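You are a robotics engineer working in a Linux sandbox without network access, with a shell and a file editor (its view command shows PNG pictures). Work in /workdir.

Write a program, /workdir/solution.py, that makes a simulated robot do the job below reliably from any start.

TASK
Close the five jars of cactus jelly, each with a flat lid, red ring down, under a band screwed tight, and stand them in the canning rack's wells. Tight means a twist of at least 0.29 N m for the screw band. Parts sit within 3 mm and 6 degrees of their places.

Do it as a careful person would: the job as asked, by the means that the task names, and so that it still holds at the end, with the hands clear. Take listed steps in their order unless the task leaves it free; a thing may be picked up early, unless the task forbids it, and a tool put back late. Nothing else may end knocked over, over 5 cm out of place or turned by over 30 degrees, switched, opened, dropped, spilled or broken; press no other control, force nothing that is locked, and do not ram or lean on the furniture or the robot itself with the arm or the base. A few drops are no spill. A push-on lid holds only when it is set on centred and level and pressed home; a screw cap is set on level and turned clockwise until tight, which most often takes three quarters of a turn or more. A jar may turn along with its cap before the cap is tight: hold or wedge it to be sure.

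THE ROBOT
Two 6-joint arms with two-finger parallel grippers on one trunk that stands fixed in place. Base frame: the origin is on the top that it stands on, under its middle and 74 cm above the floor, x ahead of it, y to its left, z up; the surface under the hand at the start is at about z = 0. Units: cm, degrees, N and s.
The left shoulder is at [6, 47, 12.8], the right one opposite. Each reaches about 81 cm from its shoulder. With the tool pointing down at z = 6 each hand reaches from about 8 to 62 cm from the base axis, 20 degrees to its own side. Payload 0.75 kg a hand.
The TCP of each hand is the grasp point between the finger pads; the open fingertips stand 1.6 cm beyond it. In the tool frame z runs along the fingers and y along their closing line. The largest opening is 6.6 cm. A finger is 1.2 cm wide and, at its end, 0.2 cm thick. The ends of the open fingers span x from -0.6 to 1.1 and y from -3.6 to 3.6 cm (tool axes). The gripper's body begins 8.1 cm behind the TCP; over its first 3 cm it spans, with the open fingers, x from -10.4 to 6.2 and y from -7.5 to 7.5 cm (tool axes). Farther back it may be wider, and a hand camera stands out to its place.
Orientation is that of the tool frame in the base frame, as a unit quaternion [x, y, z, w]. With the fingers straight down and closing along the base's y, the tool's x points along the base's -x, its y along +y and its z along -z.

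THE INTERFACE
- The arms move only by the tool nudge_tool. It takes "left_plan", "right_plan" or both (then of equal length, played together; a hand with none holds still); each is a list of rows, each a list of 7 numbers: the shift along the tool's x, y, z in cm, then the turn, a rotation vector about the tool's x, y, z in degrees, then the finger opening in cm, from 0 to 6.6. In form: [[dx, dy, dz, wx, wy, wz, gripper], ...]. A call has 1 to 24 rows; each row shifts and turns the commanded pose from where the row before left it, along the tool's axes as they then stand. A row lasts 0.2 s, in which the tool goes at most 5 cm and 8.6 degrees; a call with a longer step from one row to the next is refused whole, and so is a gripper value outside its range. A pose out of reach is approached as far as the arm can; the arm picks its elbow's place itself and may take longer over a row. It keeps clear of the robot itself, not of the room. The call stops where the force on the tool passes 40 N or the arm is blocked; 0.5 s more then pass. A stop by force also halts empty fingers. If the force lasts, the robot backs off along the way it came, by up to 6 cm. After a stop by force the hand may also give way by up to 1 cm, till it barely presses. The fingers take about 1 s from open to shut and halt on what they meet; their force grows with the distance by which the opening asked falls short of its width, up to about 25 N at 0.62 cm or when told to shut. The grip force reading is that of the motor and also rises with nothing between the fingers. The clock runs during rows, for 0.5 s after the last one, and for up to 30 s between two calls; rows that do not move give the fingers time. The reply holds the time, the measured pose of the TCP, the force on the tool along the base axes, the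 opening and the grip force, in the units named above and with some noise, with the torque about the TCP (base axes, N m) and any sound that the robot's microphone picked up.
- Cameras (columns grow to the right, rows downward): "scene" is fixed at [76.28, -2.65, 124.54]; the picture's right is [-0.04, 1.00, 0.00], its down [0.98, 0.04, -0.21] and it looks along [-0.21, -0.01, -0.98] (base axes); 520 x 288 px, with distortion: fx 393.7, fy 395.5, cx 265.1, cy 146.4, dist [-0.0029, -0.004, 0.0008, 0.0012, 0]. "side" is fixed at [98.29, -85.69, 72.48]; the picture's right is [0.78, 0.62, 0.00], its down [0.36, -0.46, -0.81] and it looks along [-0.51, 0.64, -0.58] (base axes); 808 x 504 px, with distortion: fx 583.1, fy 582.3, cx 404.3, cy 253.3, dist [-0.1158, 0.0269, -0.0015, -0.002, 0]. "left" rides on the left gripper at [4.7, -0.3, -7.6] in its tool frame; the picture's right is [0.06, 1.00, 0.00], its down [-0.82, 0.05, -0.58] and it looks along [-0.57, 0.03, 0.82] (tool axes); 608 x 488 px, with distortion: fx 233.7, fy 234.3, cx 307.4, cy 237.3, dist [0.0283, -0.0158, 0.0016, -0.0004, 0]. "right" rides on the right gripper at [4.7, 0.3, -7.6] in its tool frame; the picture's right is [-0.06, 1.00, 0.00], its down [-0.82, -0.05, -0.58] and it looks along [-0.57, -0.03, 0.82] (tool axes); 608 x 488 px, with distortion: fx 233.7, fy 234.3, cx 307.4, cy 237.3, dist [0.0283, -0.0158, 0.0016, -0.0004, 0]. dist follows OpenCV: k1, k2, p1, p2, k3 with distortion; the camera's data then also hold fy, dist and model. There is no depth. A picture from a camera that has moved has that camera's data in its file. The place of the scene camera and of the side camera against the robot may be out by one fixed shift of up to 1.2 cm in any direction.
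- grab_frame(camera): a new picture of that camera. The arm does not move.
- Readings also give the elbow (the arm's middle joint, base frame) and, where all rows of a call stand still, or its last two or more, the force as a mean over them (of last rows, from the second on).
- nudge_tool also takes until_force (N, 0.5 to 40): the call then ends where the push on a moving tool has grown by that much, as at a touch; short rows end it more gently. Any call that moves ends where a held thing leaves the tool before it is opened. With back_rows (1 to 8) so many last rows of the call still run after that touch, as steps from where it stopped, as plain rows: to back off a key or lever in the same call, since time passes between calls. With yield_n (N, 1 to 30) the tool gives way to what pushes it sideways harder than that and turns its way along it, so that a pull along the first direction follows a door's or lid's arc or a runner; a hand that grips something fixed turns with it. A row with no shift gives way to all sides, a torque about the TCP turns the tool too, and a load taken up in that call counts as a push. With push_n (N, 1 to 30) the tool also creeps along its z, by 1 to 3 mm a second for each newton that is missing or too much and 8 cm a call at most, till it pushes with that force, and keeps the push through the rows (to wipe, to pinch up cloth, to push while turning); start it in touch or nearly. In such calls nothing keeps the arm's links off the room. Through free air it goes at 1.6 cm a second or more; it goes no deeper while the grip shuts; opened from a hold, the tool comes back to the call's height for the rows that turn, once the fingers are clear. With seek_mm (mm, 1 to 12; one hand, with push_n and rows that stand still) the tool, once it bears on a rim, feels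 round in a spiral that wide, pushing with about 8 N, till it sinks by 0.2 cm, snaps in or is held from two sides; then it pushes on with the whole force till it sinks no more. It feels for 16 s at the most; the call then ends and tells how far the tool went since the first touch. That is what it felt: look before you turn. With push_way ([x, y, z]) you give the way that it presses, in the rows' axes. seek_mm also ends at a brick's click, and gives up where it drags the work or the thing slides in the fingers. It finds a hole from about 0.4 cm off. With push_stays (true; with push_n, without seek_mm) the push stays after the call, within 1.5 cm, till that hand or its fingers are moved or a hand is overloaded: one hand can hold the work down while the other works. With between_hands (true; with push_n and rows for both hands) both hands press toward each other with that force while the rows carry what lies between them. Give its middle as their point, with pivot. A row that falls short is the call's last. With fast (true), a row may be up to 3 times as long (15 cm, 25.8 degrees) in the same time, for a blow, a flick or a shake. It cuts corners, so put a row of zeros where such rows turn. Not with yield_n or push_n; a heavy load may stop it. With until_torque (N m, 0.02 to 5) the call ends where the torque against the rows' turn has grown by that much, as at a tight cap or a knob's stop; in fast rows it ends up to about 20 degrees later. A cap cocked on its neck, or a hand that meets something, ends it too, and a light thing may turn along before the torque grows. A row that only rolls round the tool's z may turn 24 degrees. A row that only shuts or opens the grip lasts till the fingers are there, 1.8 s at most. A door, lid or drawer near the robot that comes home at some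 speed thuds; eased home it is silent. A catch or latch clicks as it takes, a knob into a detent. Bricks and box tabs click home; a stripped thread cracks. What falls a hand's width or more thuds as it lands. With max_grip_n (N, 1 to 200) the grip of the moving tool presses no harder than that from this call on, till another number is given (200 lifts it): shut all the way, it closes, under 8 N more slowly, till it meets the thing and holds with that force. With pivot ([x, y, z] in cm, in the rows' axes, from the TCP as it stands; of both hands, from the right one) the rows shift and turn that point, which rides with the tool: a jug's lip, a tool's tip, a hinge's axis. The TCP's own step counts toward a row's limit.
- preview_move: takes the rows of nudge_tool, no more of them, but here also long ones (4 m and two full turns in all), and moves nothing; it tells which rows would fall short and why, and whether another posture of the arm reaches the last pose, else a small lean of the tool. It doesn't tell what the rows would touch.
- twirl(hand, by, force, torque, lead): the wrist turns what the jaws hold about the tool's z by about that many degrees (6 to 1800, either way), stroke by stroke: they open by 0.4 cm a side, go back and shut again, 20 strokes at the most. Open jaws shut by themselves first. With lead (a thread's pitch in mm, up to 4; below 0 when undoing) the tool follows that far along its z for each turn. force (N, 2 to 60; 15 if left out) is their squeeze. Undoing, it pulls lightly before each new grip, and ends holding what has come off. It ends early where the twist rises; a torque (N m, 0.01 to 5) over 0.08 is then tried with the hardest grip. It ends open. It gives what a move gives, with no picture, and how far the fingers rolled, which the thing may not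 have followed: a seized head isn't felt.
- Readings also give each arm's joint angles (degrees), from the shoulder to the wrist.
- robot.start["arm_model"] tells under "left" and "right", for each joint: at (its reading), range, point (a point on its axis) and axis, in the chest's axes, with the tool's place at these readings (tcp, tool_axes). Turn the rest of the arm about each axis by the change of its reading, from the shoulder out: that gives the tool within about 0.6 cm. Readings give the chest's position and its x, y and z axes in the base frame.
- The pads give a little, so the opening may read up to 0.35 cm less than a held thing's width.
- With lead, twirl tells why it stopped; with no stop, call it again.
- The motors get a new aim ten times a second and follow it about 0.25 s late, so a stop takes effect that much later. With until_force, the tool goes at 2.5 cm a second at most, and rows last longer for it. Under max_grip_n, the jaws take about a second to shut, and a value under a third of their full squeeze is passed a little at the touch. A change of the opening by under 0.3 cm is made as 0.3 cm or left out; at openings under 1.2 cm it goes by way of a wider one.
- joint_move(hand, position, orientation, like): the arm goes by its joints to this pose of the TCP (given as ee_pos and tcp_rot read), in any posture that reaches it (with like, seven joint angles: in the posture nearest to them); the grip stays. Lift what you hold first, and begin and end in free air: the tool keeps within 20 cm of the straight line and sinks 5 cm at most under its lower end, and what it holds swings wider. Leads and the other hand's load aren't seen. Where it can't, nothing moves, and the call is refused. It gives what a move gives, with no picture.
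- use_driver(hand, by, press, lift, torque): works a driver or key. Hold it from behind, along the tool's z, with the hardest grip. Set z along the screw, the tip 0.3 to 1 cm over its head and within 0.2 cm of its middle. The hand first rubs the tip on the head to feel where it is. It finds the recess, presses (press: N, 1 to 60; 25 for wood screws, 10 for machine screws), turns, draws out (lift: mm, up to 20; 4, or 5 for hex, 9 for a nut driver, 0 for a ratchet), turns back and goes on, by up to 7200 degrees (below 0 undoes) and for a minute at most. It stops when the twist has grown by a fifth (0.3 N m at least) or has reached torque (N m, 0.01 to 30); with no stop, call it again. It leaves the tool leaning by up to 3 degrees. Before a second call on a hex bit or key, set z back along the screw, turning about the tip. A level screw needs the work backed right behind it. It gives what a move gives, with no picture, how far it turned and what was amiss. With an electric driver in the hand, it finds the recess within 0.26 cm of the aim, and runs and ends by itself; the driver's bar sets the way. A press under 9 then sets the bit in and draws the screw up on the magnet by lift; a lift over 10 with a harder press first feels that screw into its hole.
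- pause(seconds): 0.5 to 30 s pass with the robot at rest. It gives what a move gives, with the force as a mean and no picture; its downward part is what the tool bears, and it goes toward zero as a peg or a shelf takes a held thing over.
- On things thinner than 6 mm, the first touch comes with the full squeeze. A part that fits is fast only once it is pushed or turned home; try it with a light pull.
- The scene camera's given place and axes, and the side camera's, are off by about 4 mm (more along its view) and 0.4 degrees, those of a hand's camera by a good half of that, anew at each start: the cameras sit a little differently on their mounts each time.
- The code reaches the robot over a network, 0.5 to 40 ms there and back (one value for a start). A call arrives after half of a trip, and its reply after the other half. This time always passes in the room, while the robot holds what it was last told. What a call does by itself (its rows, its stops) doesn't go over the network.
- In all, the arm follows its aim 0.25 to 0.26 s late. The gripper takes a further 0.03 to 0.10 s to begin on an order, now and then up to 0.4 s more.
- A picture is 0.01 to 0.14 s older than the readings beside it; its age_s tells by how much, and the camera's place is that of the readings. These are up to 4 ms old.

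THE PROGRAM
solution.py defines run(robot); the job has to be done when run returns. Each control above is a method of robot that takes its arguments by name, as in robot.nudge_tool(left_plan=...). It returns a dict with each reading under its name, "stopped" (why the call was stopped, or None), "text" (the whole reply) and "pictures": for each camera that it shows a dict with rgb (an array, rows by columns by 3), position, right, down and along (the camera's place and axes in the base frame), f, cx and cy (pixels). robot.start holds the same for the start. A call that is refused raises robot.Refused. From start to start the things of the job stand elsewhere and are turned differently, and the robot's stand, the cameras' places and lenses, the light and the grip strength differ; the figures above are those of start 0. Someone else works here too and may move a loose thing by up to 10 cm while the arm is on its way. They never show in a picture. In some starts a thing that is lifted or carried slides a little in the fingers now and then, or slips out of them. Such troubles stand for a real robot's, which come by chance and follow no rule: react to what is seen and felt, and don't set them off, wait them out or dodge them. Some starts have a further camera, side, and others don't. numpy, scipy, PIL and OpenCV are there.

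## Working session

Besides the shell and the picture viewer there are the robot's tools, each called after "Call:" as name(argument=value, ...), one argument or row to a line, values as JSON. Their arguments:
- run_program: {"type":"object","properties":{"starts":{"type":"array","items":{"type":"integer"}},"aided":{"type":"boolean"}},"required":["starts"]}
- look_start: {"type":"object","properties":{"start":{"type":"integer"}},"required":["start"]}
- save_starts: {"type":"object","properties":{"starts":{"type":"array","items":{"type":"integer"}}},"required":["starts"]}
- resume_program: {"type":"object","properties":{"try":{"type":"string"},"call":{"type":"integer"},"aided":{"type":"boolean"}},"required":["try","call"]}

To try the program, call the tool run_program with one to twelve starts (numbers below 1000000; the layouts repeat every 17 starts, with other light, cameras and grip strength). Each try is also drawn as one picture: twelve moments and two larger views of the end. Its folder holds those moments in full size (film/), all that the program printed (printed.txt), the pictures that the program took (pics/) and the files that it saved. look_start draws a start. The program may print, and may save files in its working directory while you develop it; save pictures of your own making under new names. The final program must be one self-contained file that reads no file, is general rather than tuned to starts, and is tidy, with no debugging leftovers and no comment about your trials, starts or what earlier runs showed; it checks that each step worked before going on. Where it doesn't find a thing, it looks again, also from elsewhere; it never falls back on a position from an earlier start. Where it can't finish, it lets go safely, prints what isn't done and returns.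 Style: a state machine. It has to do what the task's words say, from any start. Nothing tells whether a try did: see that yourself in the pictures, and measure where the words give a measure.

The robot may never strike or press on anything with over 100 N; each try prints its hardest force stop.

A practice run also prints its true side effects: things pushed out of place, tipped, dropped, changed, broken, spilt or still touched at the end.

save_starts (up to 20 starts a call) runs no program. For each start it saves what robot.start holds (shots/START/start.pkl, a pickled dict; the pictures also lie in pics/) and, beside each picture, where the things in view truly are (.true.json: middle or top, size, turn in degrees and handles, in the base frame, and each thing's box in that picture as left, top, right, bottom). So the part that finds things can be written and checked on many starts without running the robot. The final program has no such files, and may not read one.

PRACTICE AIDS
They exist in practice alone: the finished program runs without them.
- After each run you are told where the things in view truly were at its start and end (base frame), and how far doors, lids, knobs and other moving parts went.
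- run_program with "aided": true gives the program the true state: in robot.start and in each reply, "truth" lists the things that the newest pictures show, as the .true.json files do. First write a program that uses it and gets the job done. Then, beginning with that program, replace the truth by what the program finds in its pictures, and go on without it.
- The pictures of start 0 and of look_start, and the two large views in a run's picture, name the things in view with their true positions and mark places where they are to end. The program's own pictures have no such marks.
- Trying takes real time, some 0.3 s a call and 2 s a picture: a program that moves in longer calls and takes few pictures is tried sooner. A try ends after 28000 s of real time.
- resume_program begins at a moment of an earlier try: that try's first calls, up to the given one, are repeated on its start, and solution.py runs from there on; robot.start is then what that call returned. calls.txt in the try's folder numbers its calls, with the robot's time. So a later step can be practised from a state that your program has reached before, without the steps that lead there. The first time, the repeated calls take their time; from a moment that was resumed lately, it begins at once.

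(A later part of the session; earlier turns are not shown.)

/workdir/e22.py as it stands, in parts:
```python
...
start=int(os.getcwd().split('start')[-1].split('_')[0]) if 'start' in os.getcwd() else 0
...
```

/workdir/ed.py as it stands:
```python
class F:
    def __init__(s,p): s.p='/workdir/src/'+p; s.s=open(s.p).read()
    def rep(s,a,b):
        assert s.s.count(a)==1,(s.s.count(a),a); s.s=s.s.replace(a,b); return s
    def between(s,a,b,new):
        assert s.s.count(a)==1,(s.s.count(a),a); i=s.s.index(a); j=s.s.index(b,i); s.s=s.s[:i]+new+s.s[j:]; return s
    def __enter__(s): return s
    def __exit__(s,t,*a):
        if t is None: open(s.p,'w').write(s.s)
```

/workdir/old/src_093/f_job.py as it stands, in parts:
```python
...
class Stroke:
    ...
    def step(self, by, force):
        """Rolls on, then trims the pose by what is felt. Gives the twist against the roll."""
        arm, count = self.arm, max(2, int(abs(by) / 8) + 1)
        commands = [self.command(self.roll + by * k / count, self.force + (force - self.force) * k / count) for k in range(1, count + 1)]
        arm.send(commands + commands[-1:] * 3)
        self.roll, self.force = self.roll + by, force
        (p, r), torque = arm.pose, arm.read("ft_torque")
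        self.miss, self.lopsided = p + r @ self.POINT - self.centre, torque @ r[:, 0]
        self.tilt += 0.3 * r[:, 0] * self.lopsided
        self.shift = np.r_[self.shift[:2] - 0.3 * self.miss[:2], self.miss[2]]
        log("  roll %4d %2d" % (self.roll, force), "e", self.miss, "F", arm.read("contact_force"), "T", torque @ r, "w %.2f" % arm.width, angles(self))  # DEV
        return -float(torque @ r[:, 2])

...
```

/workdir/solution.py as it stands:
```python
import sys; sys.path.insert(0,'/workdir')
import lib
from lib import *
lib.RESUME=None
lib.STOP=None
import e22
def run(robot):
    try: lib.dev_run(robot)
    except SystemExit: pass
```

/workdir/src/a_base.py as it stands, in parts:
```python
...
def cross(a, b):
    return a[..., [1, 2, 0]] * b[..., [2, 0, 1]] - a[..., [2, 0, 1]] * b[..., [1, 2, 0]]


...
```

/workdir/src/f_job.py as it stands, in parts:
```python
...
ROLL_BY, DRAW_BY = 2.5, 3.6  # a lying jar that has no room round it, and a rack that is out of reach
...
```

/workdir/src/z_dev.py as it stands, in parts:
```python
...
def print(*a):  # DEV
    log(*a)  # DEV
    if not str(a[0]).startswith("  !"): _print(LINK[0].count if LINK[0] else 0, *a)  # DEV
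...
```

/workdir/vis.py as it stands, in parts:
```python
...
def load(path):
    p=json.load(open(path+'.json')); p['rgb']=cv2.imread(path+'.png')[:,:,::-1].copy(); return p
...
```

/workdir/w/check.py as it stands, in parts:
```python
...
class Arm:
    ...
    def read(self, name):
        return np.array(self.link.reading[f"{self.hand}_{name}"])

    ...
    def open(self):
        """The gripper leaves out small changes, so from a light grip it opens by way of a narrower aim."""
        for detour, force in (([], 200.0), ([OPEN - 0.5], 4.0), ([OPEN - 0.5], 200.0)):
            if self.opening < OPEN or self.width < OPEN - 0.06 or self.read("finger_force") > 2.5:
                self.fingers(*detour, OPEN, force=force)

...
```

Call:
run_program(
  starts=[210,214,182,218,184],
  aided=true,
)

```text
start 210: the program ran to its end; ended at 795 s after 486 calls; force stops 0; side effects: none; picture: runs/094_start210/film.png
truly, at the start (base frame, cm): canning rack middle [50.8, -7.8, 1.9], turned 179.0 degrees; jelly jar middle [68.5, -52.8, 5.8], turned 59.0 degrees; flat lid middle [61.9, 13.1, 2.4], turned 90.0 degrees; jelly jar middle [62.6, -38.1, 5.8], turned -23.0 degrees; flat lid middle [62.0, 23.5, 2.4], turned 90.0 degrees; jelly jar middle [53.5, -42.6, 5.8], turned 92.0 degrees; flat lid middle [62.0, 33.9, 2.4], turned 90.0 degrees; jelly jar middle [40.4, -45.8, 5.8], turned 34.0 degrees; flat lid middle [62.0, 44.3, 2.4], turned 90.0 degrees; jelly jar middle [53.4, -53.4, 5.8], turned -39.0 degrees; flat lid middle [50.9, 18.3, 2.4], turned 90.0 degrees; screw band middle [39.9, 13.1, 1.8], turned 90.0 degrees; screw band middle [36.5, 24.0, 1.8], turned -25.0 degrees; screw band middle [48.9, 28.8, 1.8], turned 3.0 degrees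; screw band middle [34.3, 44.5, 1.8], turned -87.0 degrees; screw band middle [45.5, 44.3, 1.8], turned 130.0 degrees
truly, at the end (base frame, cm): canning rack middle [50.8, -7.8, 1.9], turned 179.0 degrees; jelly jar middle [68.5, -52.8, 5.8], turned 59.0 degrees; flat lid middle [61.9, 13.0, 2.4], turned 90.0 degrees; jelly jar middle [62.6, -38.1, 5.8], turned -23.0 degrees; flat lid middle [62.0, 23.4, 2.4], turned 90.0 degrees; jelly jar middle [39.9, 13.4, 5.8], turned 72.0 degrees; flat lid middle [62.0, 33.8, 2.4], turned 90.0 degrees; jelly jar middle [40.4, -45.8, 5.8], turned 34.0 degrees; flat lid middle [62.1, 44.2, 2.4], turned 90.0 degrees; jelly jar middle [53.4, -53.4, 5.8], turned -39.0 degrees; flat lid middle [39.9, 13.4, 10.6], turned -20.0 degrees; screw band middle [39.2, 34.7, 1.8], turned 113.0 degrees; screw band middle [39.9, 13.4, 10.2], turned 133.0 degrees; screw band middle [48.9, 28.8, 1.8], turned 3.0 degrees; screw band middle [34.3, 44.4, 1.8], turned -87.0 degrees; screw band middle [45.6, 44.3, 1.8], turned 130.0 degrees
296 Band 1 has taken a twist of 0.38 N m.

start 214: the program ran to its end; ended at 662 s after 404 calls; force stops 0; side effects: none; picture: runs/094_start214/film.png
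truly, at the start (base frame, cm): canning rack middle [54.2, -10.1, 1.9], turned -92.0 degrees; jelly jar middle [51.4, -40.2, 5.8], turned -9.0 degrees; flat lid middle [62.5, 12.6, 2.4], turned 89.0 degrees; jelly jar middle [66.1, -33.6, 5.8], turned -104.0 degrees; flat lid middle [62.6, 23.0, 2.4], turned 89.0 degrees; jelly jar middle [50.6, -28.1, 5.8], turned -177.0 degrees; flat lid middle [62.8, 33.4, 2.4], turned 89.0 degrees; jelly jar middle [48.6, -52.7, 5.8], turned -41.0 degrees; flat lid middle [63.0, 43.8, 2.4], turned 89.0 degrees; jelly jar middle [39.7, -29.9, 5.8], turned 45.0 degrees; flat lid middle [51.6, 18.0, 2.4], turned 89.0 degrees; screw band middle [40.5, 13.0, 1.8], turned 89.0 degrees; screw band middle [37.3, 22.1, 1.8], turned -100.0 degrees; screw band middle [51.7, 30.5, 1.8], turned 68.0 degrees; screw band middle [37.8, 46.8, 1.7], turned 27.0 degrees; screw band middle [53.0, 42.6, 1.8], turned -62.0 degrees
truly, at the end (base frame, cm): canning rack middle [54.2, -10.1, 1.9], turned -92.0 degrees; jelly jar middle [51.4, -40.2, 5.8], turned -9.0 degrees; flat lid middle [62.5, 12.6, 2.4], turned 89.0 degrees; jelly jar middle [66.1, -33.6, 5.8], turned -104.0 degrees; flat lid middle [62.7, 23.0, 2.4], turned 89.0 degrees; jelly jar middle [39.1, 13.2, 5.8], turned 57.0 degrees; flat lid middle [62.9, 33.4, 2.4], turned 89.0 degrees; jelly jar middle [48.6, -52.7, 5.8], turned -41.0 degrees; flat lid middle [63.1, 43.8, 2.4], turned 89.0 degrees; jelly jar middle [39.7, -29.9, 5.8], turned 45.0 degrees; flat lid middle [39.2, 13.1, 10.6], turned -67.0 degrees; screw band middle [40.5, 34.7, 1.8], turned 118.0 degrees; screw band middle [39.1, 13.2, 10.2], turned 9.0 degrees; screw band middle [51.7, 30.5, 1.8], turned 67.0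 degrees; screw band middle [37.8, 46.9, 1.7], turned 27.0 degrees; screw band middle [53.1, 42.7, 1.8], turned -62.0 degrees
228 Band 1 has taken a twist of 0.37 N m.

start 182: the program ran to its end; ended at 721 s after 457 calls; force stops 0; side effects: none; picture: runs/094_start182/film.png
truly, at the start (base frame, cm): canning rack middle [50.8, -9.2, 1.9], turned 88.0 degrees; jelly jar middle [41.2, -51.4, 5.8], turned 49.0 degrees; flat lid middle [64.3, 10.4, 2.4], turned 89.0 degrees; jelly jar middle [54.8, -30.5, 5.8], turned 55.0 degrees; flat lid middle [64.5, 20.8, 2.4], turned 89.0 degrees; jelly jar middle [55.0, -47.6, 5.8], turned -89.0 degrees; flat lid middle [64.7, 31.2, 2.4], turned 89.0 degrees; jelly jar middle [43.8, -41.7, 5.8], turned -179.0 degrees; flat lid middle [64.9, 41.6, 2.4], turned 89.0 degrees; jelly jar middle [65.5, -44.2, 5.8], turned 79.0 degrees; flat lid middle [53.4, 15.8, 2.4], turned 89.0 degrees; screw band middle [42.3, 10.8, 1.8], turned 89.0 degrees; screw band middle [53.0, 27.1, 1.8], turned 83.0 degrees; screw band middle [37.6, 23.2, 1.8], turned -167.0 degrees; screw band middle [41.3, 36.7, 1.8], turned 45.0 degrees; screw band middle [53.8, 36.6, 1.8], turned 89.0 degrees
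truly, at the end (base frame, cm): canning rack middle [50.8, -9.2, 1.9], turned 88.0 degrees; jelly jar middle [41.2, -51.4, 5.8], turned 49.0 degrees; flat lid middle [64.3, 10.3, 2.4], turned 89.0 degrees; jelly jar middle [41.5, 10.0, 5.8], turned -20.0 degrees; flat lid middle [64.5, 20.7, 2.4], turned 89.0 degrees; jelly jar middle [55.0, -47.6, 5.8], turned -89.0 degrees; flat lid middle [64.7, 31.1, 2.4], turned 89.0 degrees; jelly jar middle [43.8, -41.7, 5.8], turned -179.0 degrees; flat lid middle [65.0, 41.5, 2.4], turned 89.0 degrees; jelly jar middle [65.5, -44.2, 5.8], turned 79.0 degrees; flat lid middle [41.6, 10.0, 10.6], turned -21.0 degrees; screw band middle [44.8, 27.1, 1.8], turned 129.0 degrees; screw band middle [53.1, 27.1, 1.8], turned 83.0 degrees; screw band middle [41.5, 10.0, 10.2], turned -10.0 degrees; screw band middle [41.3, 36.6, 1.8], turned 45.0 degrees; screw band middle [53.8, 36.6, 1.8], turned 89.0 degrees
256 Band 1 has taken a twist of 0.37 N m.

start 218: the program ran to its end; ended at 854 s after 515 calls; force stops 0; side effects: none; picture: runs/094_start218/film.png
truly, at the start (base frame, cm): canning rack middle [52.3, -9.3, 1.9], turned 90.0 degrees; jelly jar middle [66.2, -43.1, 5.8], turned 3.0 degrees; flat lid middle [65.0, 10.9, 2.4], turned 93.0 degrees; jelly jar middle [38.0, -39.9, 5.8], turned 80.0 degrees; flat lid middle [64.5, 21.3, 2.4], turned 93.0 degrees; jelly jar middle [62.5, -32.6, 5.8], turned -13.0 degrees; flat lid middle [63.9, 31.7, 2.4], turned 93.0 degrees; jelly jar middle [46.1, -50.8, 5.8], turned -35.0 degrees; flat lid middle [63.4, 42.1, 2.4], turned 93.0 degrees; jelly jar middle [50.7, -29.7, 5.8], turned 139.0 degrees; flat lid middle [53.8, 15.5, 2.4], turned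 93.0 degrees; screw band middle [43.0, 9.8, 1.8], turned 93.0 degrees; screw band middle [42.5, 20.2, 1.8], turned 93.0 degrees; screw band middle [38.8, 31.3, 1.8], turned -64.0 degrees; screw band middle [39.7, 46.2, 1.6], turned 138.0 degrees; screw band middle [53.9, 41.8, 1.8], turned -169.0 degrees
truly, at the end (base frame, cm): canning rack middle [50.0, -9.5, 1.9], turned 89.0 degrees; jelly jar middle [66.2, -43.1, 5.8], turned 3.0 degrees; flat lid middle [65.0, 10.9, 2.4], turned 93.0 degrees; jelly jar middle [38.0, -39.9, 5.8], turned 80.0 degrees; flat lid middle [56.8, -4.6, 10.4], turned 26.0 degrees; jelly jar middle [56.8, -4.6, 5.6], turned -27.0 degrees; flat lid middle [64.0, 31.7, 2.4], turned 93.0 degrees; jelly jar middle [46.1, -50.8, 5.8], turned -35.0 degrees; flat lid middle [63.4, 42.1, 2.4], turned 93.0 degrees; jelly jar middle [56.8, -14.6, 5.6], turned 35.0 degrees; flat lid middle [56.8, -14.5, 10.4], turned -41.0 degrees; screw band middle [56.8, -4.6, 10.0], turned -49.0 degrees; screw band middle [56.8, -14.6, 10.0], turned -142.0 degrees; screw band middle [38.8, 31.3, 1.8], turned -64.0 degrees; screw band middle [39.7, 46.2, 1.6], turned 138.0 degrees; screw band middle [53.9, 41.8, 1.8], turned -169.0 degrees
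226 Band 1 has taken a twist of 0.41 N m.
312 Trouble: the jar is not where it was
465 Band 2 has taken a twist of 0.38 N m.

start 184: the program ran to its end; ended at 897 s after 553 calls; force stops 0; side effects: none; picture: runs/094_start184/film.png
truly, at the start (base frame, cm): canning rack middle [52.3, -9.3, 1.9], turned 90.0 degrees; jelly jar middle [66.2, -43.1, 5.8], turned 3.0 degrees; flat lid middle [65.0, 10.9, 2.4], turned 93.0 degrees; jelly jar middle [38.0, -39.9, 5.8], turned 80.0 degrees; flat lid middle [64.5, 21.3, 2.4], turned 93.0 degrees; jelly jar middle [62.5, -32.6, 5.8], turned -13.0 degrees; flat lid middle [63.9, 31.7, 2.4], turned 93.0 degrees; jelly jar middle [46.1, -50.8, 5.8], turned -35.0 degrees; flat lid middle [63.4, 42.1, 2.4], turned 93.0 degrees; jelly jar middle [50.7, -29.7, 5.8], turned 139.0 degrees; flat lid middle [53.8, 15.5, 2.4], turned 93.0 degrees; screw band middle [43.0, 9.8, 1.8], turned 93.0 degrees; screw band middle [42.5, 20.2, 1.8], turned 93.0 degrees; screw band middle [38.8, 31.3, 1.8], turned -64.0 degrees; screw band middle [39.7, 46.2, 1.6], turned 138.0 degrees; screw band middle [53.9, 41.8, 1.8], turned -169.0 degrees
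truly, at the end (base frame, cm): canning rack middle [50.3, -9.2, 1.9], turned 89.0 degrees; jelly jar middle [66.2, -43.1, 5.8], turned 3.0 degrees; flat lid middle [65.0, 10.9, 2.4], turned 93.0 degrees; jelly jar middle [38.0, -39.9, 5.8], turned 80.0 degrees; flat lid middle [47.5, -17.2, 10.4], turned -18.0 degrees; jelly jar middle [47.5, -17.2, 5.6], turned -76.0 degrees; flat lid middle [63.9, 31.7, 2.4], turned 93.0 degrees; jelly jar middle [46.1, -50.8, 5.8], turned -35.0 degrees; flat lid middle [63.4, 42.1, 2.4], turned 93.0 degrees; jelly jar middle [56.8, -14.3, 5.6], turned 61.0 degrees; flat lid middle [56.8, -14.2, 10.4], turned -15.0 degrees; screw band middle [47.5, -17.2, 10.0], turned -88.0 degrees; screw band middle [56.8, -14.3, 10.0], turned -110.0 degrees; screw band middle [38.8, 31.3, 1.8], turned -64.0 degrees; screw band middle [39.7, 46.2, 1.6], turned 138.0 degrees; screw band middle [53.9, 41.8, 1.8], turned -169.0 degrees
236 Band 1 has taken a twist of 0.46 N m.
469 Band 2 has taken a twist of 0.47 N m.
```

```bash
cd /workdir && ls && wc -l src/*.py && grep EXP runs/094_start*/log.txt | cut -c1-220
```

```text
__pycache__
an1.py
an2.py
an3.py
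an4.py
an5.py
an6.py
build.py
ctl.py
dev.py
dv.sh
e1.py
e10.py
e11.py
e12.py
e2.py
e20.py
e21.py
e22.py
e3.py
e4.py
e5.py
e6.py
e7.py
e8.py
e9.py
ed.py
exp.py
kin.py
ld.py
lib.py
log.txt
mont.py
off.py
old
p.py
p1.py
p2.py
p3.py
p4.py
p5.py
p6.py
p7.py
p8.py
p9.py
pics
plot.py
runs
seg.sh
shots
solution.py
src
start0
t1.py
t10.py
t11.py
t12.py
t13.py
t14.py
t15.py
t16.py
t17.py
t18.py
t19.py
t2.py
t20.py
t21.py
t22.py
t3.py
t30.py
t31.py
t32.py
t33.py
t34.py
t35.py
t36.py
t37.py
t38.py
t39.py
t4.py
t40.py
t41.py
t42.py
t43.py
t44.py
t45.py
t5.py
t50.py
t51.py
t52.py
t53.py
t54.py
t55.py
t56.py
t57.py
t58.py
t59.py
t6.py
t60.py
t61.py
t62.py
t63.py
t64.py
t65.py
t66.py
t67.py
t68.py
t69.py
t7.py
t70.py
t71.py
t72.py
t73.py
t74.py
t75.py
t76.py
t77.py
t78.py
t79.py
t8.py
t80.py
t81.py
t82.py
t83.py
t84.py
t85.py
t86.py
t87.py
t88.py
t89.py
t9.py
t90.py
t91.py
t92.py
t93.py
vis.py
w
    96 src/a_base.py
   427 src/b_vision.py
   488 src/c_arm.py
    83 src/d_find.py
   166 src/e_room.py
  1206 src/f_job.py
    60 src/z_dev.py
  2526 total
runs/094_start182/log.txt:286 EXP 0 [0.25 0.26 0.23 0.2  0.26 0.24 0.28 0.31 0.32] 90.0 [-0.5  -0.49  0.05]
runs/094_start182/log.txt:309 EXP 0.8 [0.23 0.24 0.13 0.23 0.17 0.29 0.26 0.19] 90.0 [-0.08 -0.17  0.07]
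runs/094_start182/log.txt:330 EXP -0.8 [0.26 0.17 0.13] 70.0 [-0.49 -0.98  0.06]
runs/094_start182/log.txt:359 EXP 0.8 [0.2  0.22 0.17 0.23 0.18 0.2  0.22 0.22] 90.0 [-0.06 -0.12  0.07]
runs/094_start182/log.txt:386 EXP 0 [0.31 0.23 0.31 0.24 0.28 0.19 0.25 0.19 0.29] 90.0 [-0.71 -0.63  0.06]
runs/094_start182/log.txt:408 EXP -0.8 [0.25 0.23 0.27 0.17 0.14] 50.0 [0.53 0.51 0.07]
runs/094_start182/log.txt:432 EXP 0.8 [0.24 0.22 0.25 0.27 0.18 0.23 0.26 0.21 0.21] 90.0 [-0.31 -0.62  0.07]
runs/094_start182/log.txt:457 EXP 0 [0.24 0.29 0.24 0.24 0.29 0.29 0.25 0.27 0.28] 90.0 [-0.33 -0.29  0.06]
runs/094_start210/log.txt:323 EXP 0 [0.17 0.16 0.19 0.29 0.22 0.2 ] 70.0 [0.32 0.61 0.01]
runs/094_start210/log.txt:349 EXP 0.8 [0.19 0.18 0.25 0.13 0.21 0.18 0.22] 90.0 [-0.06 -0.05  0.  ]
runs/094_start210/log.txt:367 EXP -0.8 [0.3  0.18 0.15 0.12] 60.0 [0.61 0.28 0.03]
runs/094_start210/log.txt:390 EXP 0.8 [0.24 0.21 0.22 0.18 0.22 0.15 0.16] 90.0 [0.08 0.08 0.01]
runs/094_start210/log.txt:413 EXP 0 [0.12 0.25 0.21 0.2  0.16 0.21 0.23 0.21 0.25] 90.0 [-0.09  0.1   0.02]
runs/094_start210/log.txt:436 EXP -0.8 [0.19 0.16 0.15] 50.0 [0.39 0.7  0.01]
runs/094_start210/log.txt:459 EXP 0.8 [0.17 0.26 0.22 0.24 0.16 0.13] 60.0 [0.21 0.62 0.04]
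runs/094_start210/log.txt:486 EXP 0 [0.22 0.14 0.22 0.14 0.19 0.16 0.23 0.21 0.26] 90.0 [-0.03  0.07  0.  ]
runs/094_start214/log.txt:252 EXP 0 [0.5  0.49 0.45 0.49 0.52 0.33 0.43] 70.0 [-0.58 -0.43  0.02]
runs/094_start214/log.txt:275 EXP 0.8 [0.44 0.58 0.46 0.53 0.2  0.15 0.49 0.18 0.34] 90.0 [-0.5  -0.31  0.02]
runs/094_start214/log.txt:290 EXP -0.8 [0.38 0.24] 20.0 [0.16 0.65 0.01]
runs/094_start214/log.txt:309 EXP 0.8 [0.45 0.43 0.54 0.51 0.52 0.58] 60.0 [-0.1  -0.03  0.  ]
runs/094_start214/log.txt:331 EXP 0 [0.51 0.56 0.53 0.56] 40.0 [0.06 0.05 0.06]
runs/094_start214/log.txt:356 EXP -0.8 [0.42 0.5  0.54 0.48 0.55 0.52 0.53] 70.0 [-0.44  0.03  0.01]
runs/094_start214/log.txt:379 EXP 0.8 [0.37 0.51 0.51 0.35 0.48 0.29 0.35 0.22] 80.0 [-0.44 -0.51 -0.02]
runs/094_start214/log.txt:404 EXP 0 [0.42 0.55 0.54 0.49 0.5  0.5  0.51 0.57] 80.0 [-0.37 -0.15  0.03]
```

```bash
cd /workdir && grep -n "GYRO\|before" src/*.py | head -30; grep -n "def \|^class " src/f_job.py
```

```text
src/b_vision.py:161:    before, peak, after = strength[rows, i - 1], strength[rows, i], strength[rows, i + 1]
src/b_vision.py:162:    bend = np.minimum(before - 2 * peak + after, -1e-6)
src/b_vision.py:163:    where = steps[i] + np.clip(0.5 * (before - after) / bend, -1, 1) * (steps[1] - steps[0])
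src/b_vision.py:164:    return where, np.where((peak >= before) & (peak >= after), peak, 0.0)
src/c_arm.py:275:        weight, before = 1 / np.repeat([0.03, 0.4], 3), np.inf
src/c_arm.py:280:            if size(misfit[:3]) < exact and size(misfit[3:]) < 1 or size(misfit[:3]) > max(0.3, 0.85 * before):
src/c_arm.py:282:            before, choices = size(misfit[:3]), []
src/f_job.py:57:    """The fingers come down before the mouth of a lying jar, as low as they can, and slide onto the neck."""
src/f_job.py:987:        before = wells_of(room.rack)[well]  # DEV
src/f_job.py:990:        log("well", well, wells_of(room.rack)[well], "moved", wells_of(room.rack)[well] - before, well in wells and wells[well].centre - wells_of(room.rack)[well], {k: round(float(w.quality), 2) for k, w in wells.items()})  # DEV
src/f_job.py:1119:    GYRO = 0.0  # DEV
src/f_job.py:1139:        arm, count, before = self.arm, max(2, int(abs(by) / 8) + 1), self.miss
src/f_job.py:1147:        self.shift += self.GYRO * (force > self.LIGHT and by > 5) * cross(UP, self.miss - before)  # DEV
24:class Grip:
29:    def __init__(self, point, offset, r, stops=((0.0, 0.0), (0.0, 3.0)), up=UP):
35:def lid_grips(yaw, normal, height):
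45:def band_grips(yaw, normal):
52:def neck_grips(yaw, pitch):
56:def mouth_grips(jar):
64:def raisings(jar, grip, goal, last_yaw):
75:def body_grips(jar):
87:def rolling_pushes(jar, way, yaw):
95:def root_grips(yaw, pitch, up=UP, stops=((0.0, 0.0), (0.0, 4.6))):
100:def ring_hooks(way, yaw):
108:def crowding(gap):
113:def cost(moves):
117:def twist_of(readings):
122:def levelled(r, held):
127:def seen_well(part, quality=0.4):
131:class Work(Part):
135:    def __init__(self, centre):
141:    def closed(self):
145:class Job:
148:    def __init__(self, robot):
160:    def run(self, state):
169:    def change(self):
175:    def make_way_for(self, arm):
181:    def scene(self):
184:    def domain(self, arm):
188:    def loose(self, kind):
191:    def missing(self, kind):
198:    def notice(self, shot, kinds):
218:    def lying_in(self, shot, kind, taken):
224:    def search(self, arm):
233:    def calibrate(self, arm):
259:    def examine(self, shot, part, reach=2.5):
270:    def measure_hold(self, arm, shot):
291:    def check_hold(self, arm):
297:    def top_in(self, shot, reach):
306:    def top_of_work(self, arm):
318:    def place_work(self, at, lost=False):
329:    def room_for(self, arm, part, grip, spare=()):
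334:    def best_grip(self, arm, parts, grips, spare=(), enough=0.75 * BERTH):
348:    def jar_in(self, well):
351:    def waiting_jars(self):
355:    def gaps_round(self, jar):
369:    def plan(self, closed_jar=None, stands_in=None):
379:        def move(source, well, filled):
386:        def filling(well, filled):
396:    def room_to_deliver(self, arm, spot, pitch):
400:    def station_cost(self, spot):
407:    def bands_near(self, spot):
410:    def free_spot(self, arm):
417:    def carrying_attitude(self, arm, place):
430:    def survey(self):
443:    def choose_station(self):
451:    def draw_rack(self):
455:        def drawn(ring):
458:        def cost_after(ring):
481:    def next_step(self):
500:    def set_down(self, arm, spot):
502:        def top(r):
514:    def leave(self, arm, spot=None):
536:    def put_aside(self):
542:    def look_for_jars(self):
548:    def find_work(self):
568:    def examine_lying(self, shot, jar, reach):
576:    def stand_up(self, jar):
590:    def roll_clear(self, arm, jar):
591:        def room_after(way):
605:    def raise_by_neck(self, arm, jar):
637:    def take_by_body(self, arm, jar):
663:    def upend(self, arm, spot):
665:        def grips(_):
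693:    def take_jar(self):
698:        def grips(jar):
721:    def bring_jar(self, arm, back=False):
736:    def inspect_station(self):
771:    def choose(self, kind, part, grips):
779:    def under(self, part):
783:    def recheck(self, part, reach=2.5):
791:    def take_lid(self, lid=None):
792:        def grips(lid):
823:    def nudge_lid(self, lid):
825:        def pushes(lid):
844:    def over_jar(self, kind):
857:    def lower_on_jar(self, height, above, beside=0.0):
866:    def set_lid(self):
873:    def take_band(self, band=None, then=None):
874:        def grips(band):
894:    def set_band(self):
908:    def tighten(self, band):
928:    def take_closed_jar(self, well, arm, pitch):
937:    def right_closed_jar(self):
952:    def lift_closed_jar(self, arm, grip, pitch):
974:    def check_rack(self, arm, well):
992:    def move_rack(self, rack):
997:    def stow(self, arm, well, pitch):
1023:    def inspect_closed_jar(self):
1044:    def recover(self, trouble):
1054:    def regroup(self):
1076:    def take_stock(self):
1083:    def finish(self):
1090:    def report(self):
1097:class Feel:
1100:    def __init__(self):
1104:    def free_twist(self):
1107:    def find_axis(self, misses):
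1114:class Stroke:
1121:    def __init__(self, arm, band, jar, feel):
1127:    def going(self):
1131:    def command(self, roll, force):
1137:    def step(self, by, force):
1151:    def press(self):
1166:    def lift(self):
1170:    def turn(self, stride):
1188:class WedgedStroke(Stroke):
1193:    def turn(self, stride):
1204:def run(robot):
```

```bash
cd /workdir && sed -n 95,107p src/f_job.py && sed -n 1097,1206p src/f_job.py
```

```text
def root_grips(yaw, pitch, up=UP, stops=((0.0, 0.0), (0.0, 4.6))):
    """A closed jar is wider than the fingertips open, so they come down beyond it and their roots take its band."""
    return [Grip(ROOT, -BAND_GRIP * up, swing(UP, up) @ attitude(yaw + off, pitch), stops, up) for off in YAWS]


def ring_hooks(way, yaw):
    """The shut fingertips dip into a ring of the rack and draw it this way."""
    for pitch, off in itertools.product((20, 32, 44), (0, 30, -30)):
        grip = Grip(PAD - 1.4 * UP, 0 * UP, attitude(yaw + off, pitch))
        grip.stops = [ahead * way + up * UP for ahead, up in ((1, 5), (1, 0), (DRAW_BY + 2.7, 0), (DRAW_BY + 1, 0), (DRAW_BY + 1, 5))]
        yield grip


class Feel:
    """What turning loose bands has shown: the twist that friction takes, and how far a band's axis is from where it is seen."""

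    def __init__(self):
        self.twists, self.offset = [], np.zeros(3)

    @property
    def free_twist(self):
        return np.median(self.twists or 0.15)

    def find_axis(self, misses):
        """Fingertips that stand off a band's middle are carried round its axis. The misses are given by the roll."""
        circle = np.c_[np.ones(len(misses)), np.exp(-1j * RADIAN * np.array(list(misses)))]
        axis = np.linalg.lstsq(circle, np.array(list(misses.values())) @ [1, 1j, 0], rcond=None)[0][0]
        self.offset = np.clip(self.offset + [axis.real, axis.imag, 0], -0.3, 0.3)


class Stroke:
    """Turns a band by friction: the open fingertips press on its flange while the wrist rolls."""

    POINT, OPENING, DEPTH = np.array([0.2, 0.0, TIP_Z]), 6.25, 0.0
    FIRST, LAST, LIGHT, FIRM = -162.0, 160.0, 18.0, 28.0
    GYRO = 0.0  # DEV

    def __init__(self, arm, band, jar, feel):
        self.arm, self.jar, self.feel, self.centre, self.yaw = arm, jar, feel, band.centre, arm.facing(band.centre)
        self.roll, self.force, self.lopsided = self.FIRST, 0.0, 0.0
        self.shift, self.tilt, self.miss = np.zeros((3, 3))

    @property
    def going(self):
        """Whether the fingertips are still in their place and the band can do with more."""
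        return self.roll < self.LAST and size(self.miss[:2]) < 0.65 and twist_of(self.jar.twists) < TIGHT + 0.08

    def command(self, roll, force):
        arm, r = self.arm, to_matrix(self.tilt) @ attitude(self.yaw, 0.0, roll)
        near = arm.q + np.eye(6)[5] * (self.roll - roll) * np.sign(arm.model.axes[5, 2])
        q = arm.model.solve(self.centre + self.shift - r @ self.POINT, r, near, self.POINT)[0]
        return q + arm.lead(q, np.array([0, 1, 1, 0, 0, 0]) * min(force / 4, 1), force)

    def step(self, by, force):
        """Rolls on, then trims the pose by what is felt. Gives the twist against the roll."""
        arm, count, before = self.arm, max(2, int(abs(by) / 8) + 1), self.miss
        commands = [self.command(self.roll + by * k / count, self.force + (force - self.force) * k / count) for k in range(1, count + 1)]
        arm.send(commands + commands[-1:] * 3)
        self.roll, self.force = self.roll + by, force
        (p, r), torque = arm.pose, arm.read("ft_torque")
        self.miss, self.lopsided = p + r @ self.POINT - self.centre, torque @ r[:, 0]
        self.tilt += 0.3 * r[:, 0] * self.lopsided
        self.shift = np.r_[self.shift[:2] - 0.3 * self.miss[:2], self.miss[2]]
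        self.shift += self.GYRO * (force > self.LIGHT and by > 5) * cross(UP, self.miss - before)  # DEV
        log("  roll %4d %2d" % (self.roll, force), "e", self.miss, "F", arm.read("contact_force"), "T", torque @ r, "w %.2f" % arm.width, angles(self))  # DEV
        return -float(torque @ r[:, 2])

    def press(self):
        arm, r = self.arm, attitude(self.yaw, 0.0, self.FIRST)
        arm.travel(self.POINT, self.centre + 3 * UP, r, exact=0.15)
        band = locate(arm.look(), "band", self.centre, UP, 1.0, 0.5, 3.0)
        log("band", band.centre - self.centre, band.quality)  # DEV
        if not seen_well(band):
            raise Trouble("the band is not where it was")
        self.centre = band.centre + self.feel.offset
        arm.fingers(self.OPENING)
        arm.put(self.POINT, self.centre + 0.6 * UP, step=0.8, exact=0.06)
        arm.put(self.POINT, self.centre - self.DEPTH * UP, step=0.2, learn=False)
        self.jar.strokes += 1
        self.step(0, 8.0)
        self.step(0, self.LIGHT)

    def lift(self):
        self.step(0, 0.0)
        self.arm.put(self.POINT, self.centre + 3 * UP, attitude(self.yaw, 0.0, self.roll), step=1.0)

    def turn(self, stride):
        """Where the band is stiff, the hand goes on in short steps and presses harder."""
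        twists, feel, first = self.jar.twists, self.feel, self.jar.strokes == 1
        misses, firm_steps, most = {}, 2 * bool(twists), len(twists) + 10
        while self.going and len(twists) < most:
            twist = self.step(min(10 if firm_steps else stride, self.LAST - self.roll), self.FIRM if firm_steps else self.LIGHT)
            firm_steps = max(firm_steps - 1, 0)
            if first and self.roll < self.FIRST + 130:
                feel.twists.append(twist)
            elif twist > feel.free_twist + 0.12:
                twists.append(twist - feel.free_twist)
                firm_steps = 2
            if not twists:
                misses[self.roll] = self.miss
        if first and len(misses) > 4:
            feel.find_axis(misses)


class WedgedStroke(Stroke):
    """The fingertips press on the lid, inside the flange, and are spread against the flange's edge."""

    POINT, OPENING, DEPTH = PAD, 4.6, 0.2

    def turn(self, stride):
        for count in range(10):
            self.step(3, self.FIRM)
            if count and abs(self.lopsided) < 0.35:
                self.arm.fingers(6.0)
                while self.going and self.roll < self.FIRST + 100 and self.arm.width < 5.3:
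                    self.jar.twists.append(self.step(6, self.FIRM) - self.feel.free_twist)
                self.arm.fingers(self.OPENING)
                break


def run(robot):
    job = Job(robot)
    job.run(job.survey)
```

```bash
cd /workdir && python - <<'E'
from ed import F
with F('f_job.py') as f:
    f.rep("    GYRO = 0.0  # DEV\n","")
    f.rep("        self.shift += self.GYRO * (force > self.LIGHT and by > 5) * cross(UP, self.miss - before)  # DEV\n","")
    f.rep("arm, count, before = self.arm, max(2, int(abs(by) / 8) + 1), self.miss","arm, count = self.arm, max(2, int(abs(by) / 8) + 1)")
    f.rep("(DRAW_BY + 2.7, 0), (DRAW_BY + 1, 0), (DRAW_BY + 1, 5))","(DRAW_BY + 3.8, 0), (DRAW_BY + 2, 0), (DRAW_BY + 2, 5))")
E
python build.py && python -c "import ast;ast.parse(open('solution.py').read());print('ok')" && wc -l solution.py && head -30 solution.py; ls -la --time-style=full-iso runs | tail -30
```

```text
unused in turn {'stride'}
2393 lines; longest 175
ok
2393 solution.py
import copy
import itertools
from contextlib import contextmanager, suppress
from functools import cache, partial

import cv2
import numpy as np
from scipy.optimize import least_squares
from scipy.spatial.transform import Rotation

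RADIAN = np.pi / 180
UP = np.array([0.0, 0.0, 1.0])
EX, EY = np.array([1.0, 0.0, 0.0]), np.array([0.0, 1.0, 0.0])


# ---------------------------------------------------------------- geometry

def unit(v):
    return v / np.maximum(np.linalg.norm(v, axis=-1, keepdims=True), 1e-9)


def size(v):
    return float(np.linalg.norm(v))


def cross(a, b):
    return a[..., [1, 2, 0]] * b[..., [2, 0, 1]] - a[..., [2, 0, 1]] * b[..., [1, 2, 0]]


def turn(axis, degrees):
drwxr-xr-x   4 agent agent  4096 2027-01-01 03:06:53.184427259 +0000 091_start170
drwxr-xr-x   4 agent agent  4096 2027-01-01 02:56:21.960404188 +0000 091_start172
drwxr-xr-x   4 agent agent  4096 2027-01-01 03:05:49.540424933 +0000 091_start173
drwxr-xr-x   4 agent agent  4096 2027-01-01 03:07:56.055105611 +0000 091_start175
drwxr-xr-x   4 agent agent  4096 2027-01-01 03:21:13.028458686 +0000 091_start176
drwxr-xr-x   4 agent agent  4096 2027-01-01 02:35:03.216357451 +0000 091_start177
drwxr-xr-x   4 agent agent  4096 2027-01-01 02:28:44.984343627 +0000 091_start180
drwxr-xr-x   4 agent agent  4096 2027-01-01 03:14:54.172444839 +0000 091_start181
drwxr-xr-x   4 agent agent  4096 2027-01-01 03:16:02.100447321 +0000 091_start182
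drwxr-xr-x   4 agent agent  4096 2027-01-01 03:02:20.264417284 +0000 091_start183
drwxr-xr-x   4 agent agent 12288 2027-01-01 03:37:26.436494263 +0000 091_start184
drwxr-xr-x   4 agent agent  4096 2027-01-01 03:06:01.228425360 +0000 091_start185
drwxr-xr-x   4 agent agent  4096 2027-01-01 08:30:13.105714627 +0000 092_start180
drwxr-xr-x   4 agent agent  4096 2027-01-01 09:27:55.645841180 +0000 093_start205
drwxr-xr-x   4 agent agent  4096 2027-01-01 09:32:07.233850375 +0000 093_start207
drwxr-xr-x   4 agent agent  4096 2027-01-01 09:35:33.669857920 +0000 093_start208
drwxr-xr-x   4 agent agent  4096 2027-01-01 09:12:55.757808290 +0000 093_start210
drwxr-xr-x   4 agent agent  4096 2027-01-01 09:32:17.697850758 +0000 093_start211
drwxr-xr-x   4 agent agent  4096 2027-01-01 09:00:24.921780847 +0000 093_start212
drwxr-xr-x   4 agent agent  4096 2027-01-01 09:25:25.573835695 +0000 093_start213
drwxr-xr-x   4 agent agent  4096 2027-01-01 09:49:04.381887551 +0000 093_start214
drwxr-xr-x   4 agent agent  4096 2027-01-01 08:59:28.517778786 +0000 093_start215
drwxr-xr-x   4 agent agent  4096 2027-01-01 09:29:51.349845409 +0000 093_start217
drwxr-xr-x   4 agent agent  4096 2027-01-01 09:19:38.577823013 +0000 093_start218
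drwxr-xr-x   4 agent agent  4096 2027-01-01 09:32:10.617850499 +0000 093_start220
drwxr-xr-x   4 agent agent  4096 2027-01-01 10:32:50.221983524 +0000 094_start182
drwxr-xr-x   4 agent agent  4096 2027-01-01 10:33:59.565986058 +0000 094_start184
drwxr-xr-x   4 agent agent  4096 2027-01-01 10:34:37.529987446 +0000 094_start210
drwxr-xr-x   4 agent agent  4096 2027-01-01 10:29:22.693975939 +0000 094_start214
drwxr-xr-x   4 agent agent  4096 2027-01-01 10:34:20.233986814 +0000 094_start218
```

```bash
cd /workdir && cat src/z_dev.py build.py lib.py dv.sh; cat e22.py; nproc; head -c 600 runs/094_start182/calls.txt; ls runs/094_start182 | head -20
```

```text
import pickle, time, glob as _glob  # DEV
np.set_printoptions(precision=2, suppress=True, linewidth=200)  # DEV
RESUME, STOP, T0, LINK, SHOTS = None, None, time.time(), [None], []  # DEV
NAMES = {"lid": "flat lid", "band": "screw band", "jar": "jelly jar", "closed jar": "screw band", "lying jar": "jelly jar", "lying closed jar": "jelly jar"}  # DEV
def log(*a):  # DEV
    with open("log.txt", "a") as f: _print(LINK[0].count if LINK[0] else 0, *a, file=f)  # DEV
import builtins; _print = builtins.print  # DEV
def print(*a):  # DEV
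    log(*a)  # DEV
    if not str(a[0]).startswith("  !"): _print(LINK[0].count if LINK[0] else 0, *a)  # DEV
def keep(arm, shot):  # DEV
    SHOTS.append((arm.link.count, arm.hand, shot.origin, shot.axes, shot.tool, shot.q, arm.width, shot.focal, shot.middle, shot.dist, arm.held and (arm.held.kind, arm.held.centre, arm.held.normal)))  # DEV
    pickle.dump(SHOTS, open("shots.pkl", "wb"))  # DEV
def nearest_true(link, name, at):  # DEV
    return min([t for t in link.truth or [] if t["name"] == name], key=lambda t: size(np.array(t["centre"]) - at), default=None)  # DEV
def tell(job, tag, part, fresh=False):  # DEV
    text = ""  # DEV
    if fresh and job.link.truth: job.link.call("grab_frame", camera="scene")  # DEV
    mid = part.centre - part.normal * {"lid": 0.18, "band": 0.83, "jar": 4.8, "lying jar": 4.8, "lying closed jar": 5.22, "closed jar": 0.83}[part.kind]  # DEV
    t = nearest_true(job.link, NAMES[part.kind], mid)  # DEV
    if t: text = "| true %s d %s tilt %s" % (t["centre"], mid - t["centre"], t["tilt"])  # DEV
    log(tag, part.kind, part.centre, "lean %.1f q %.2f %.2f" % (part.lean, part.quality, part.shown), text)  # DEV
def angles(stroke):  # DEV
    link = stroke.arm.link  # DEV
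    if not link.truth or not WATCH: return ""  # DEV
    link.call("grab_frame", camera="side" if "side" in WATCH else "scene")  # DEV
    j, b = nearest_true(link, "jelly jar", stroke.centre), nearest_true(link, "screw band", stroke.centre)  # DEV
    return "jar %s %s band %s %s" % (j["centre"], j["yaw"], b["centre"], b["yaw"])  # DEV
WATCH = ""  # DEV
def checkpoint(job, state):  # DEV
    LINK[0] = job.link  # DEV
    name = getattr(state, "func", state).__name__  # DEV
    log("==", name, "t %.0f real %.0f" % (job.link.reading["t"], time.time() - T0))  # DEV
    robot, reading = job.link.robot, job.link.reading  # DEV
    plays = [a.__dict__.pop("play", None) for a in (job.left, job.right)]  # DEV
    job.link.robot, job.link.reading = None, {k: v for k, v in reading.items() if k != "pictures"}  # DEV
    known = [a.known for a in (job.left, job.right)]  # DEV
    job.left.known = job.right.known = (None, None)  # DEV
    pickle.dump((job, state), open("state_%d.pkl" % job.link.count, "wb"))  # DEV
    job.link.robot, job.link.reading = robot, reading  # DEV
    for a, play in zip((job.left, job.right), plays): a.__dict__.update({"play": play} if play else {})  # DEV
    if STOP and STOP(job, name): raise SystemExit  # DEV
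def dev_run(robot):  # DEV
    if not RESUME: return run(robot)  # DEV
    job, state = pickle.load(open(sorted(_glob.glob("/workdir/runs/%s*/state_%d.pkl" % RESUME))[0], "rb"))  # DEV
    job.link.robot, job.link.truth = robot, robot.start.get("truth")  # DEV
    if not hasattr(job, "feel"): job.feel = Feel(); job.feel.twists = job.free_twists  # DEV
    if job.work and not hasattr(job.work, "twists"): job.work.twists, job.work.wedged = [], False  # DEV
    if EDIT: state = EDIT(job) or state  # DEV
    job.run(state)  # DEV
EDIT, HALT, PROBES = None, False, None  # DEV
def trace(job, arm, kind):  # DEV
    inner = arm.play  # DEV
    def play(rows, **options):  # DEV
        inner(rows, **options)  # DEV
        F, (p, r) = arm.read("contact_force"), arm.pose  # DEV
        job.link.call("grab_frame", camera=arm.hand)  # DEV
        t = nearest_true(job.link, NAMES[kind], p)  # DEV
        log("   ~ corner", p + r @ HEEL, "F", F, "w", arm.width, arm.read("finger_force"), "rows", len(rows), t and (t["centre"], t["tilt"]), [u["centre"] for u in job.link.truth if "rack" in u["name"]])  # DEV
    arm.play = play  # DEV
"""Concatenates src into one self-contained file: python build.py [target]"""
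import glob, sys, ast, re
target = sys.argv[1] if len(sys.argv) > 1 else '/workdir/solution.py'
text = ''
for f in sorted(glob.glob('/workdir/src/*.py')):
    if f.endswith('z_dev.py'): continue
    text += ''.join(l for l in open(f) if not l.rstrip().endswith('# DEV'))
    if not text.endswith('\n'): text += '\n'
text = re.sub(r'\n{4,}', '\n\n\n', text)
tree = ast.parse(text)
open(target, 'w').write(text)
import builtins, collections
stores = collections.Counter(); loads = collections.Counter()
for n in ast.walk(tree):
    if isinstance(n, ast.Name): (loads if isinstance(n.ctx, ast.Load) else stores)[n.id] += 1
    elif isinstance(n, ast.Attribute): (loads if isinstance(n.ctx, ast.Load) else stores)['.' + n.attr] += 1
    elif isinstance(n, (ast.FunctionDef, ast.ClassDef)): stores['def ' + n.name] += 1
    elif isinstance(n, ast.arg): stores[n.arg] += 1
    elif isinstance(n, ast.alias): stores[(n.asname or n.name)] += 1
    elif isinstance(n, ast.ExceptHandler) and n.name: stores[n.name] += 1
for k in stores:
    name = k.replace('def ', '')
    if not loads[name] and not loads['.' + name] and name not in ('_', '__init__', 'run'): print('unused', k)
for k in loads:
    if k[0] != '.' and not stores[k] and not stores['def ' + k] and not hasattr(builtins, k): print('undefined', k)
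for fn in ast.walk(tree):
    if isinstance(fn, ast.FunctionDef):
        s = {n.id for n in ast.walk(fn) if isinstance(n, ast.Name) and isinstance(n.ctx, ast.Store)} | {a.arg for a in fn.args.args}
        l = {n.id for n in ast.walk(fn) if isinstance(n, ast.Name) and isinstance(n.ctx, ast.Load)}
        if s - l - {'_', 'self'}: print('unused in', fn.name, s - l - {'_', 'self'})
print(len(text.splitlines()), 'lines; longest', max(map(len, text.splitlines())))
import glob
for _f in sorted(glob.glob('/workdir/src/*.py')): exec(compile(open(_f).read(),_f,'exec'))
#!/bin/bash
# dv.sh [resume-run call] [STOP] [extra code] : writes the development stub
cat > /workdir/solution.py <<EOT
import sys; sys.path.insert(0,'/workdir')
import lib
from lib import *
lib.RESUME=$([ -n "$1" ] && [ "$1" != - ] && echo "('$1',$2)" || echo None)
lib.STOP=${3:-None}
$(printf "%b" "$4")
def run(robot):
    try: lib.dev_run(robot)
    except SystemExit: pass
EOT
cd /workdir && python -c "import runpy; runpy.run_path(\"solution.py\"); print(\"stub ok\")"
import lib,os
from lib import *
start=int(os.getcwd().split('start')[-1].split('_')[0]) if 'start' in os.getcwd() else 0
if start%17==14:
    lib.STOP=lambda job,name: 1 in job.stowed or len(job.stowed)>1
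else:
    def inspect_closed_jar(self):
        for k in (0,0.8,-0.8,0.8,0,-0.8,0.8,0):
            lib.Stroke.GYRO=k
            try:
                band=self.top_of_work(self.left)[0]; self.work.centre=at_height(band.centre,self.work.centre[2])
                self.work.twists=[0.0]; lib.TIGHT=0.45
                s=lib.Stroke(self.left,band,self.work,self.feel); s.press(); s.LAST=s.FIRST+90; s.turn(15); m=s.miss; s.lift()
                lib.log("EXP",k,np.array(self.work.twists[1:]),s.roll-s.FIRST,m)
            except Trouble as t:
                lib.log("EXP",k,t); self.left.withdraw()
        raise SystemExit
    lib.Job.inspect_closed_jar=inspect_closed_jar
2
1 3.4 s nudge_tool
2 6.3 s nudge_tool
3 6.3 s grab_frame
4 9.5 s nudge_tool
5 9.5 s grab_frame
6 12.9 s nudge_tool
7 12.9 s grab_frame
8 16.9 s nudge_tool
9 16.9 s grab_frame
10 20.7 s nudge_tool
11 20.8 s grab_frame
12 24.4 s nudge_tool
13 24.4 s grab_frame
14 27.8 s nudge_tool
15 27.8 s grab_frame
16 31.8 s nudge_tool
17 31.8 s grab_frame
18 34.8 s nudge_tool
19 34.8 s grab_frame
20 38.8 s nudge_tool
21 42.8 s nudge_tool
22 42.8 s grab_frame
23 55.4 s nudge_tool
24 55.4 s grab_frame
25 58.3 s nudge_tool
26 58.3 s grab_frame
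27 63.5 s nudge_tool
28 66.5 s nudge_tool
29 66.5 s grab_frame
30 69calls.txt
film
film.png
log.txt
pics
printed.txt
shots.pkl
solution.py
state_0.pkl
state_103.pkl
state_118.pkl
state_121.pkl
state_135.pkl
state_138.pkl
state_153.pkl
state_166.pkl
state_169.pkl
state_195.pkl
state_199.pkl
state_231.pkl
```

```bash
cd /workdir && cat > devbuild.py <<'E'
"""One file with the development logs kept in; its pickles load under the name lib."""
import glob
text = 'import sys, types\n__name__ = "lib"\n' + ''.join(open(f).read() for f in sorted(glob.glob('/workdir/src/*.py')))
text += '\n_m = types.ModuleType("lib"); _m.__dict__.update(globals()); sys.modules["lib"] = _m\n'
open('/workdir/solution.py', 'w').write(text)
E
python devbuild.py && cd /tmp && python - <<'E'
import importlib.util, pickle
s=importlib.util.spec_from_file_location('solution','/workdir/solution.py'); m=importlib.util.module_from_spec(s); s.loader.exec_module(m)
class R: start=pickle.load(open(sorted(__import__('glob').glob('/workdir/shots/*/start.pkl'))[0],'rb'))
j=m.Job(R()); j.link.robot=None; print(len(pickle.dumps((j,j.survey))), m.run)
E
```

```text
3461740 <function run at 0x7f70894fade0>
```

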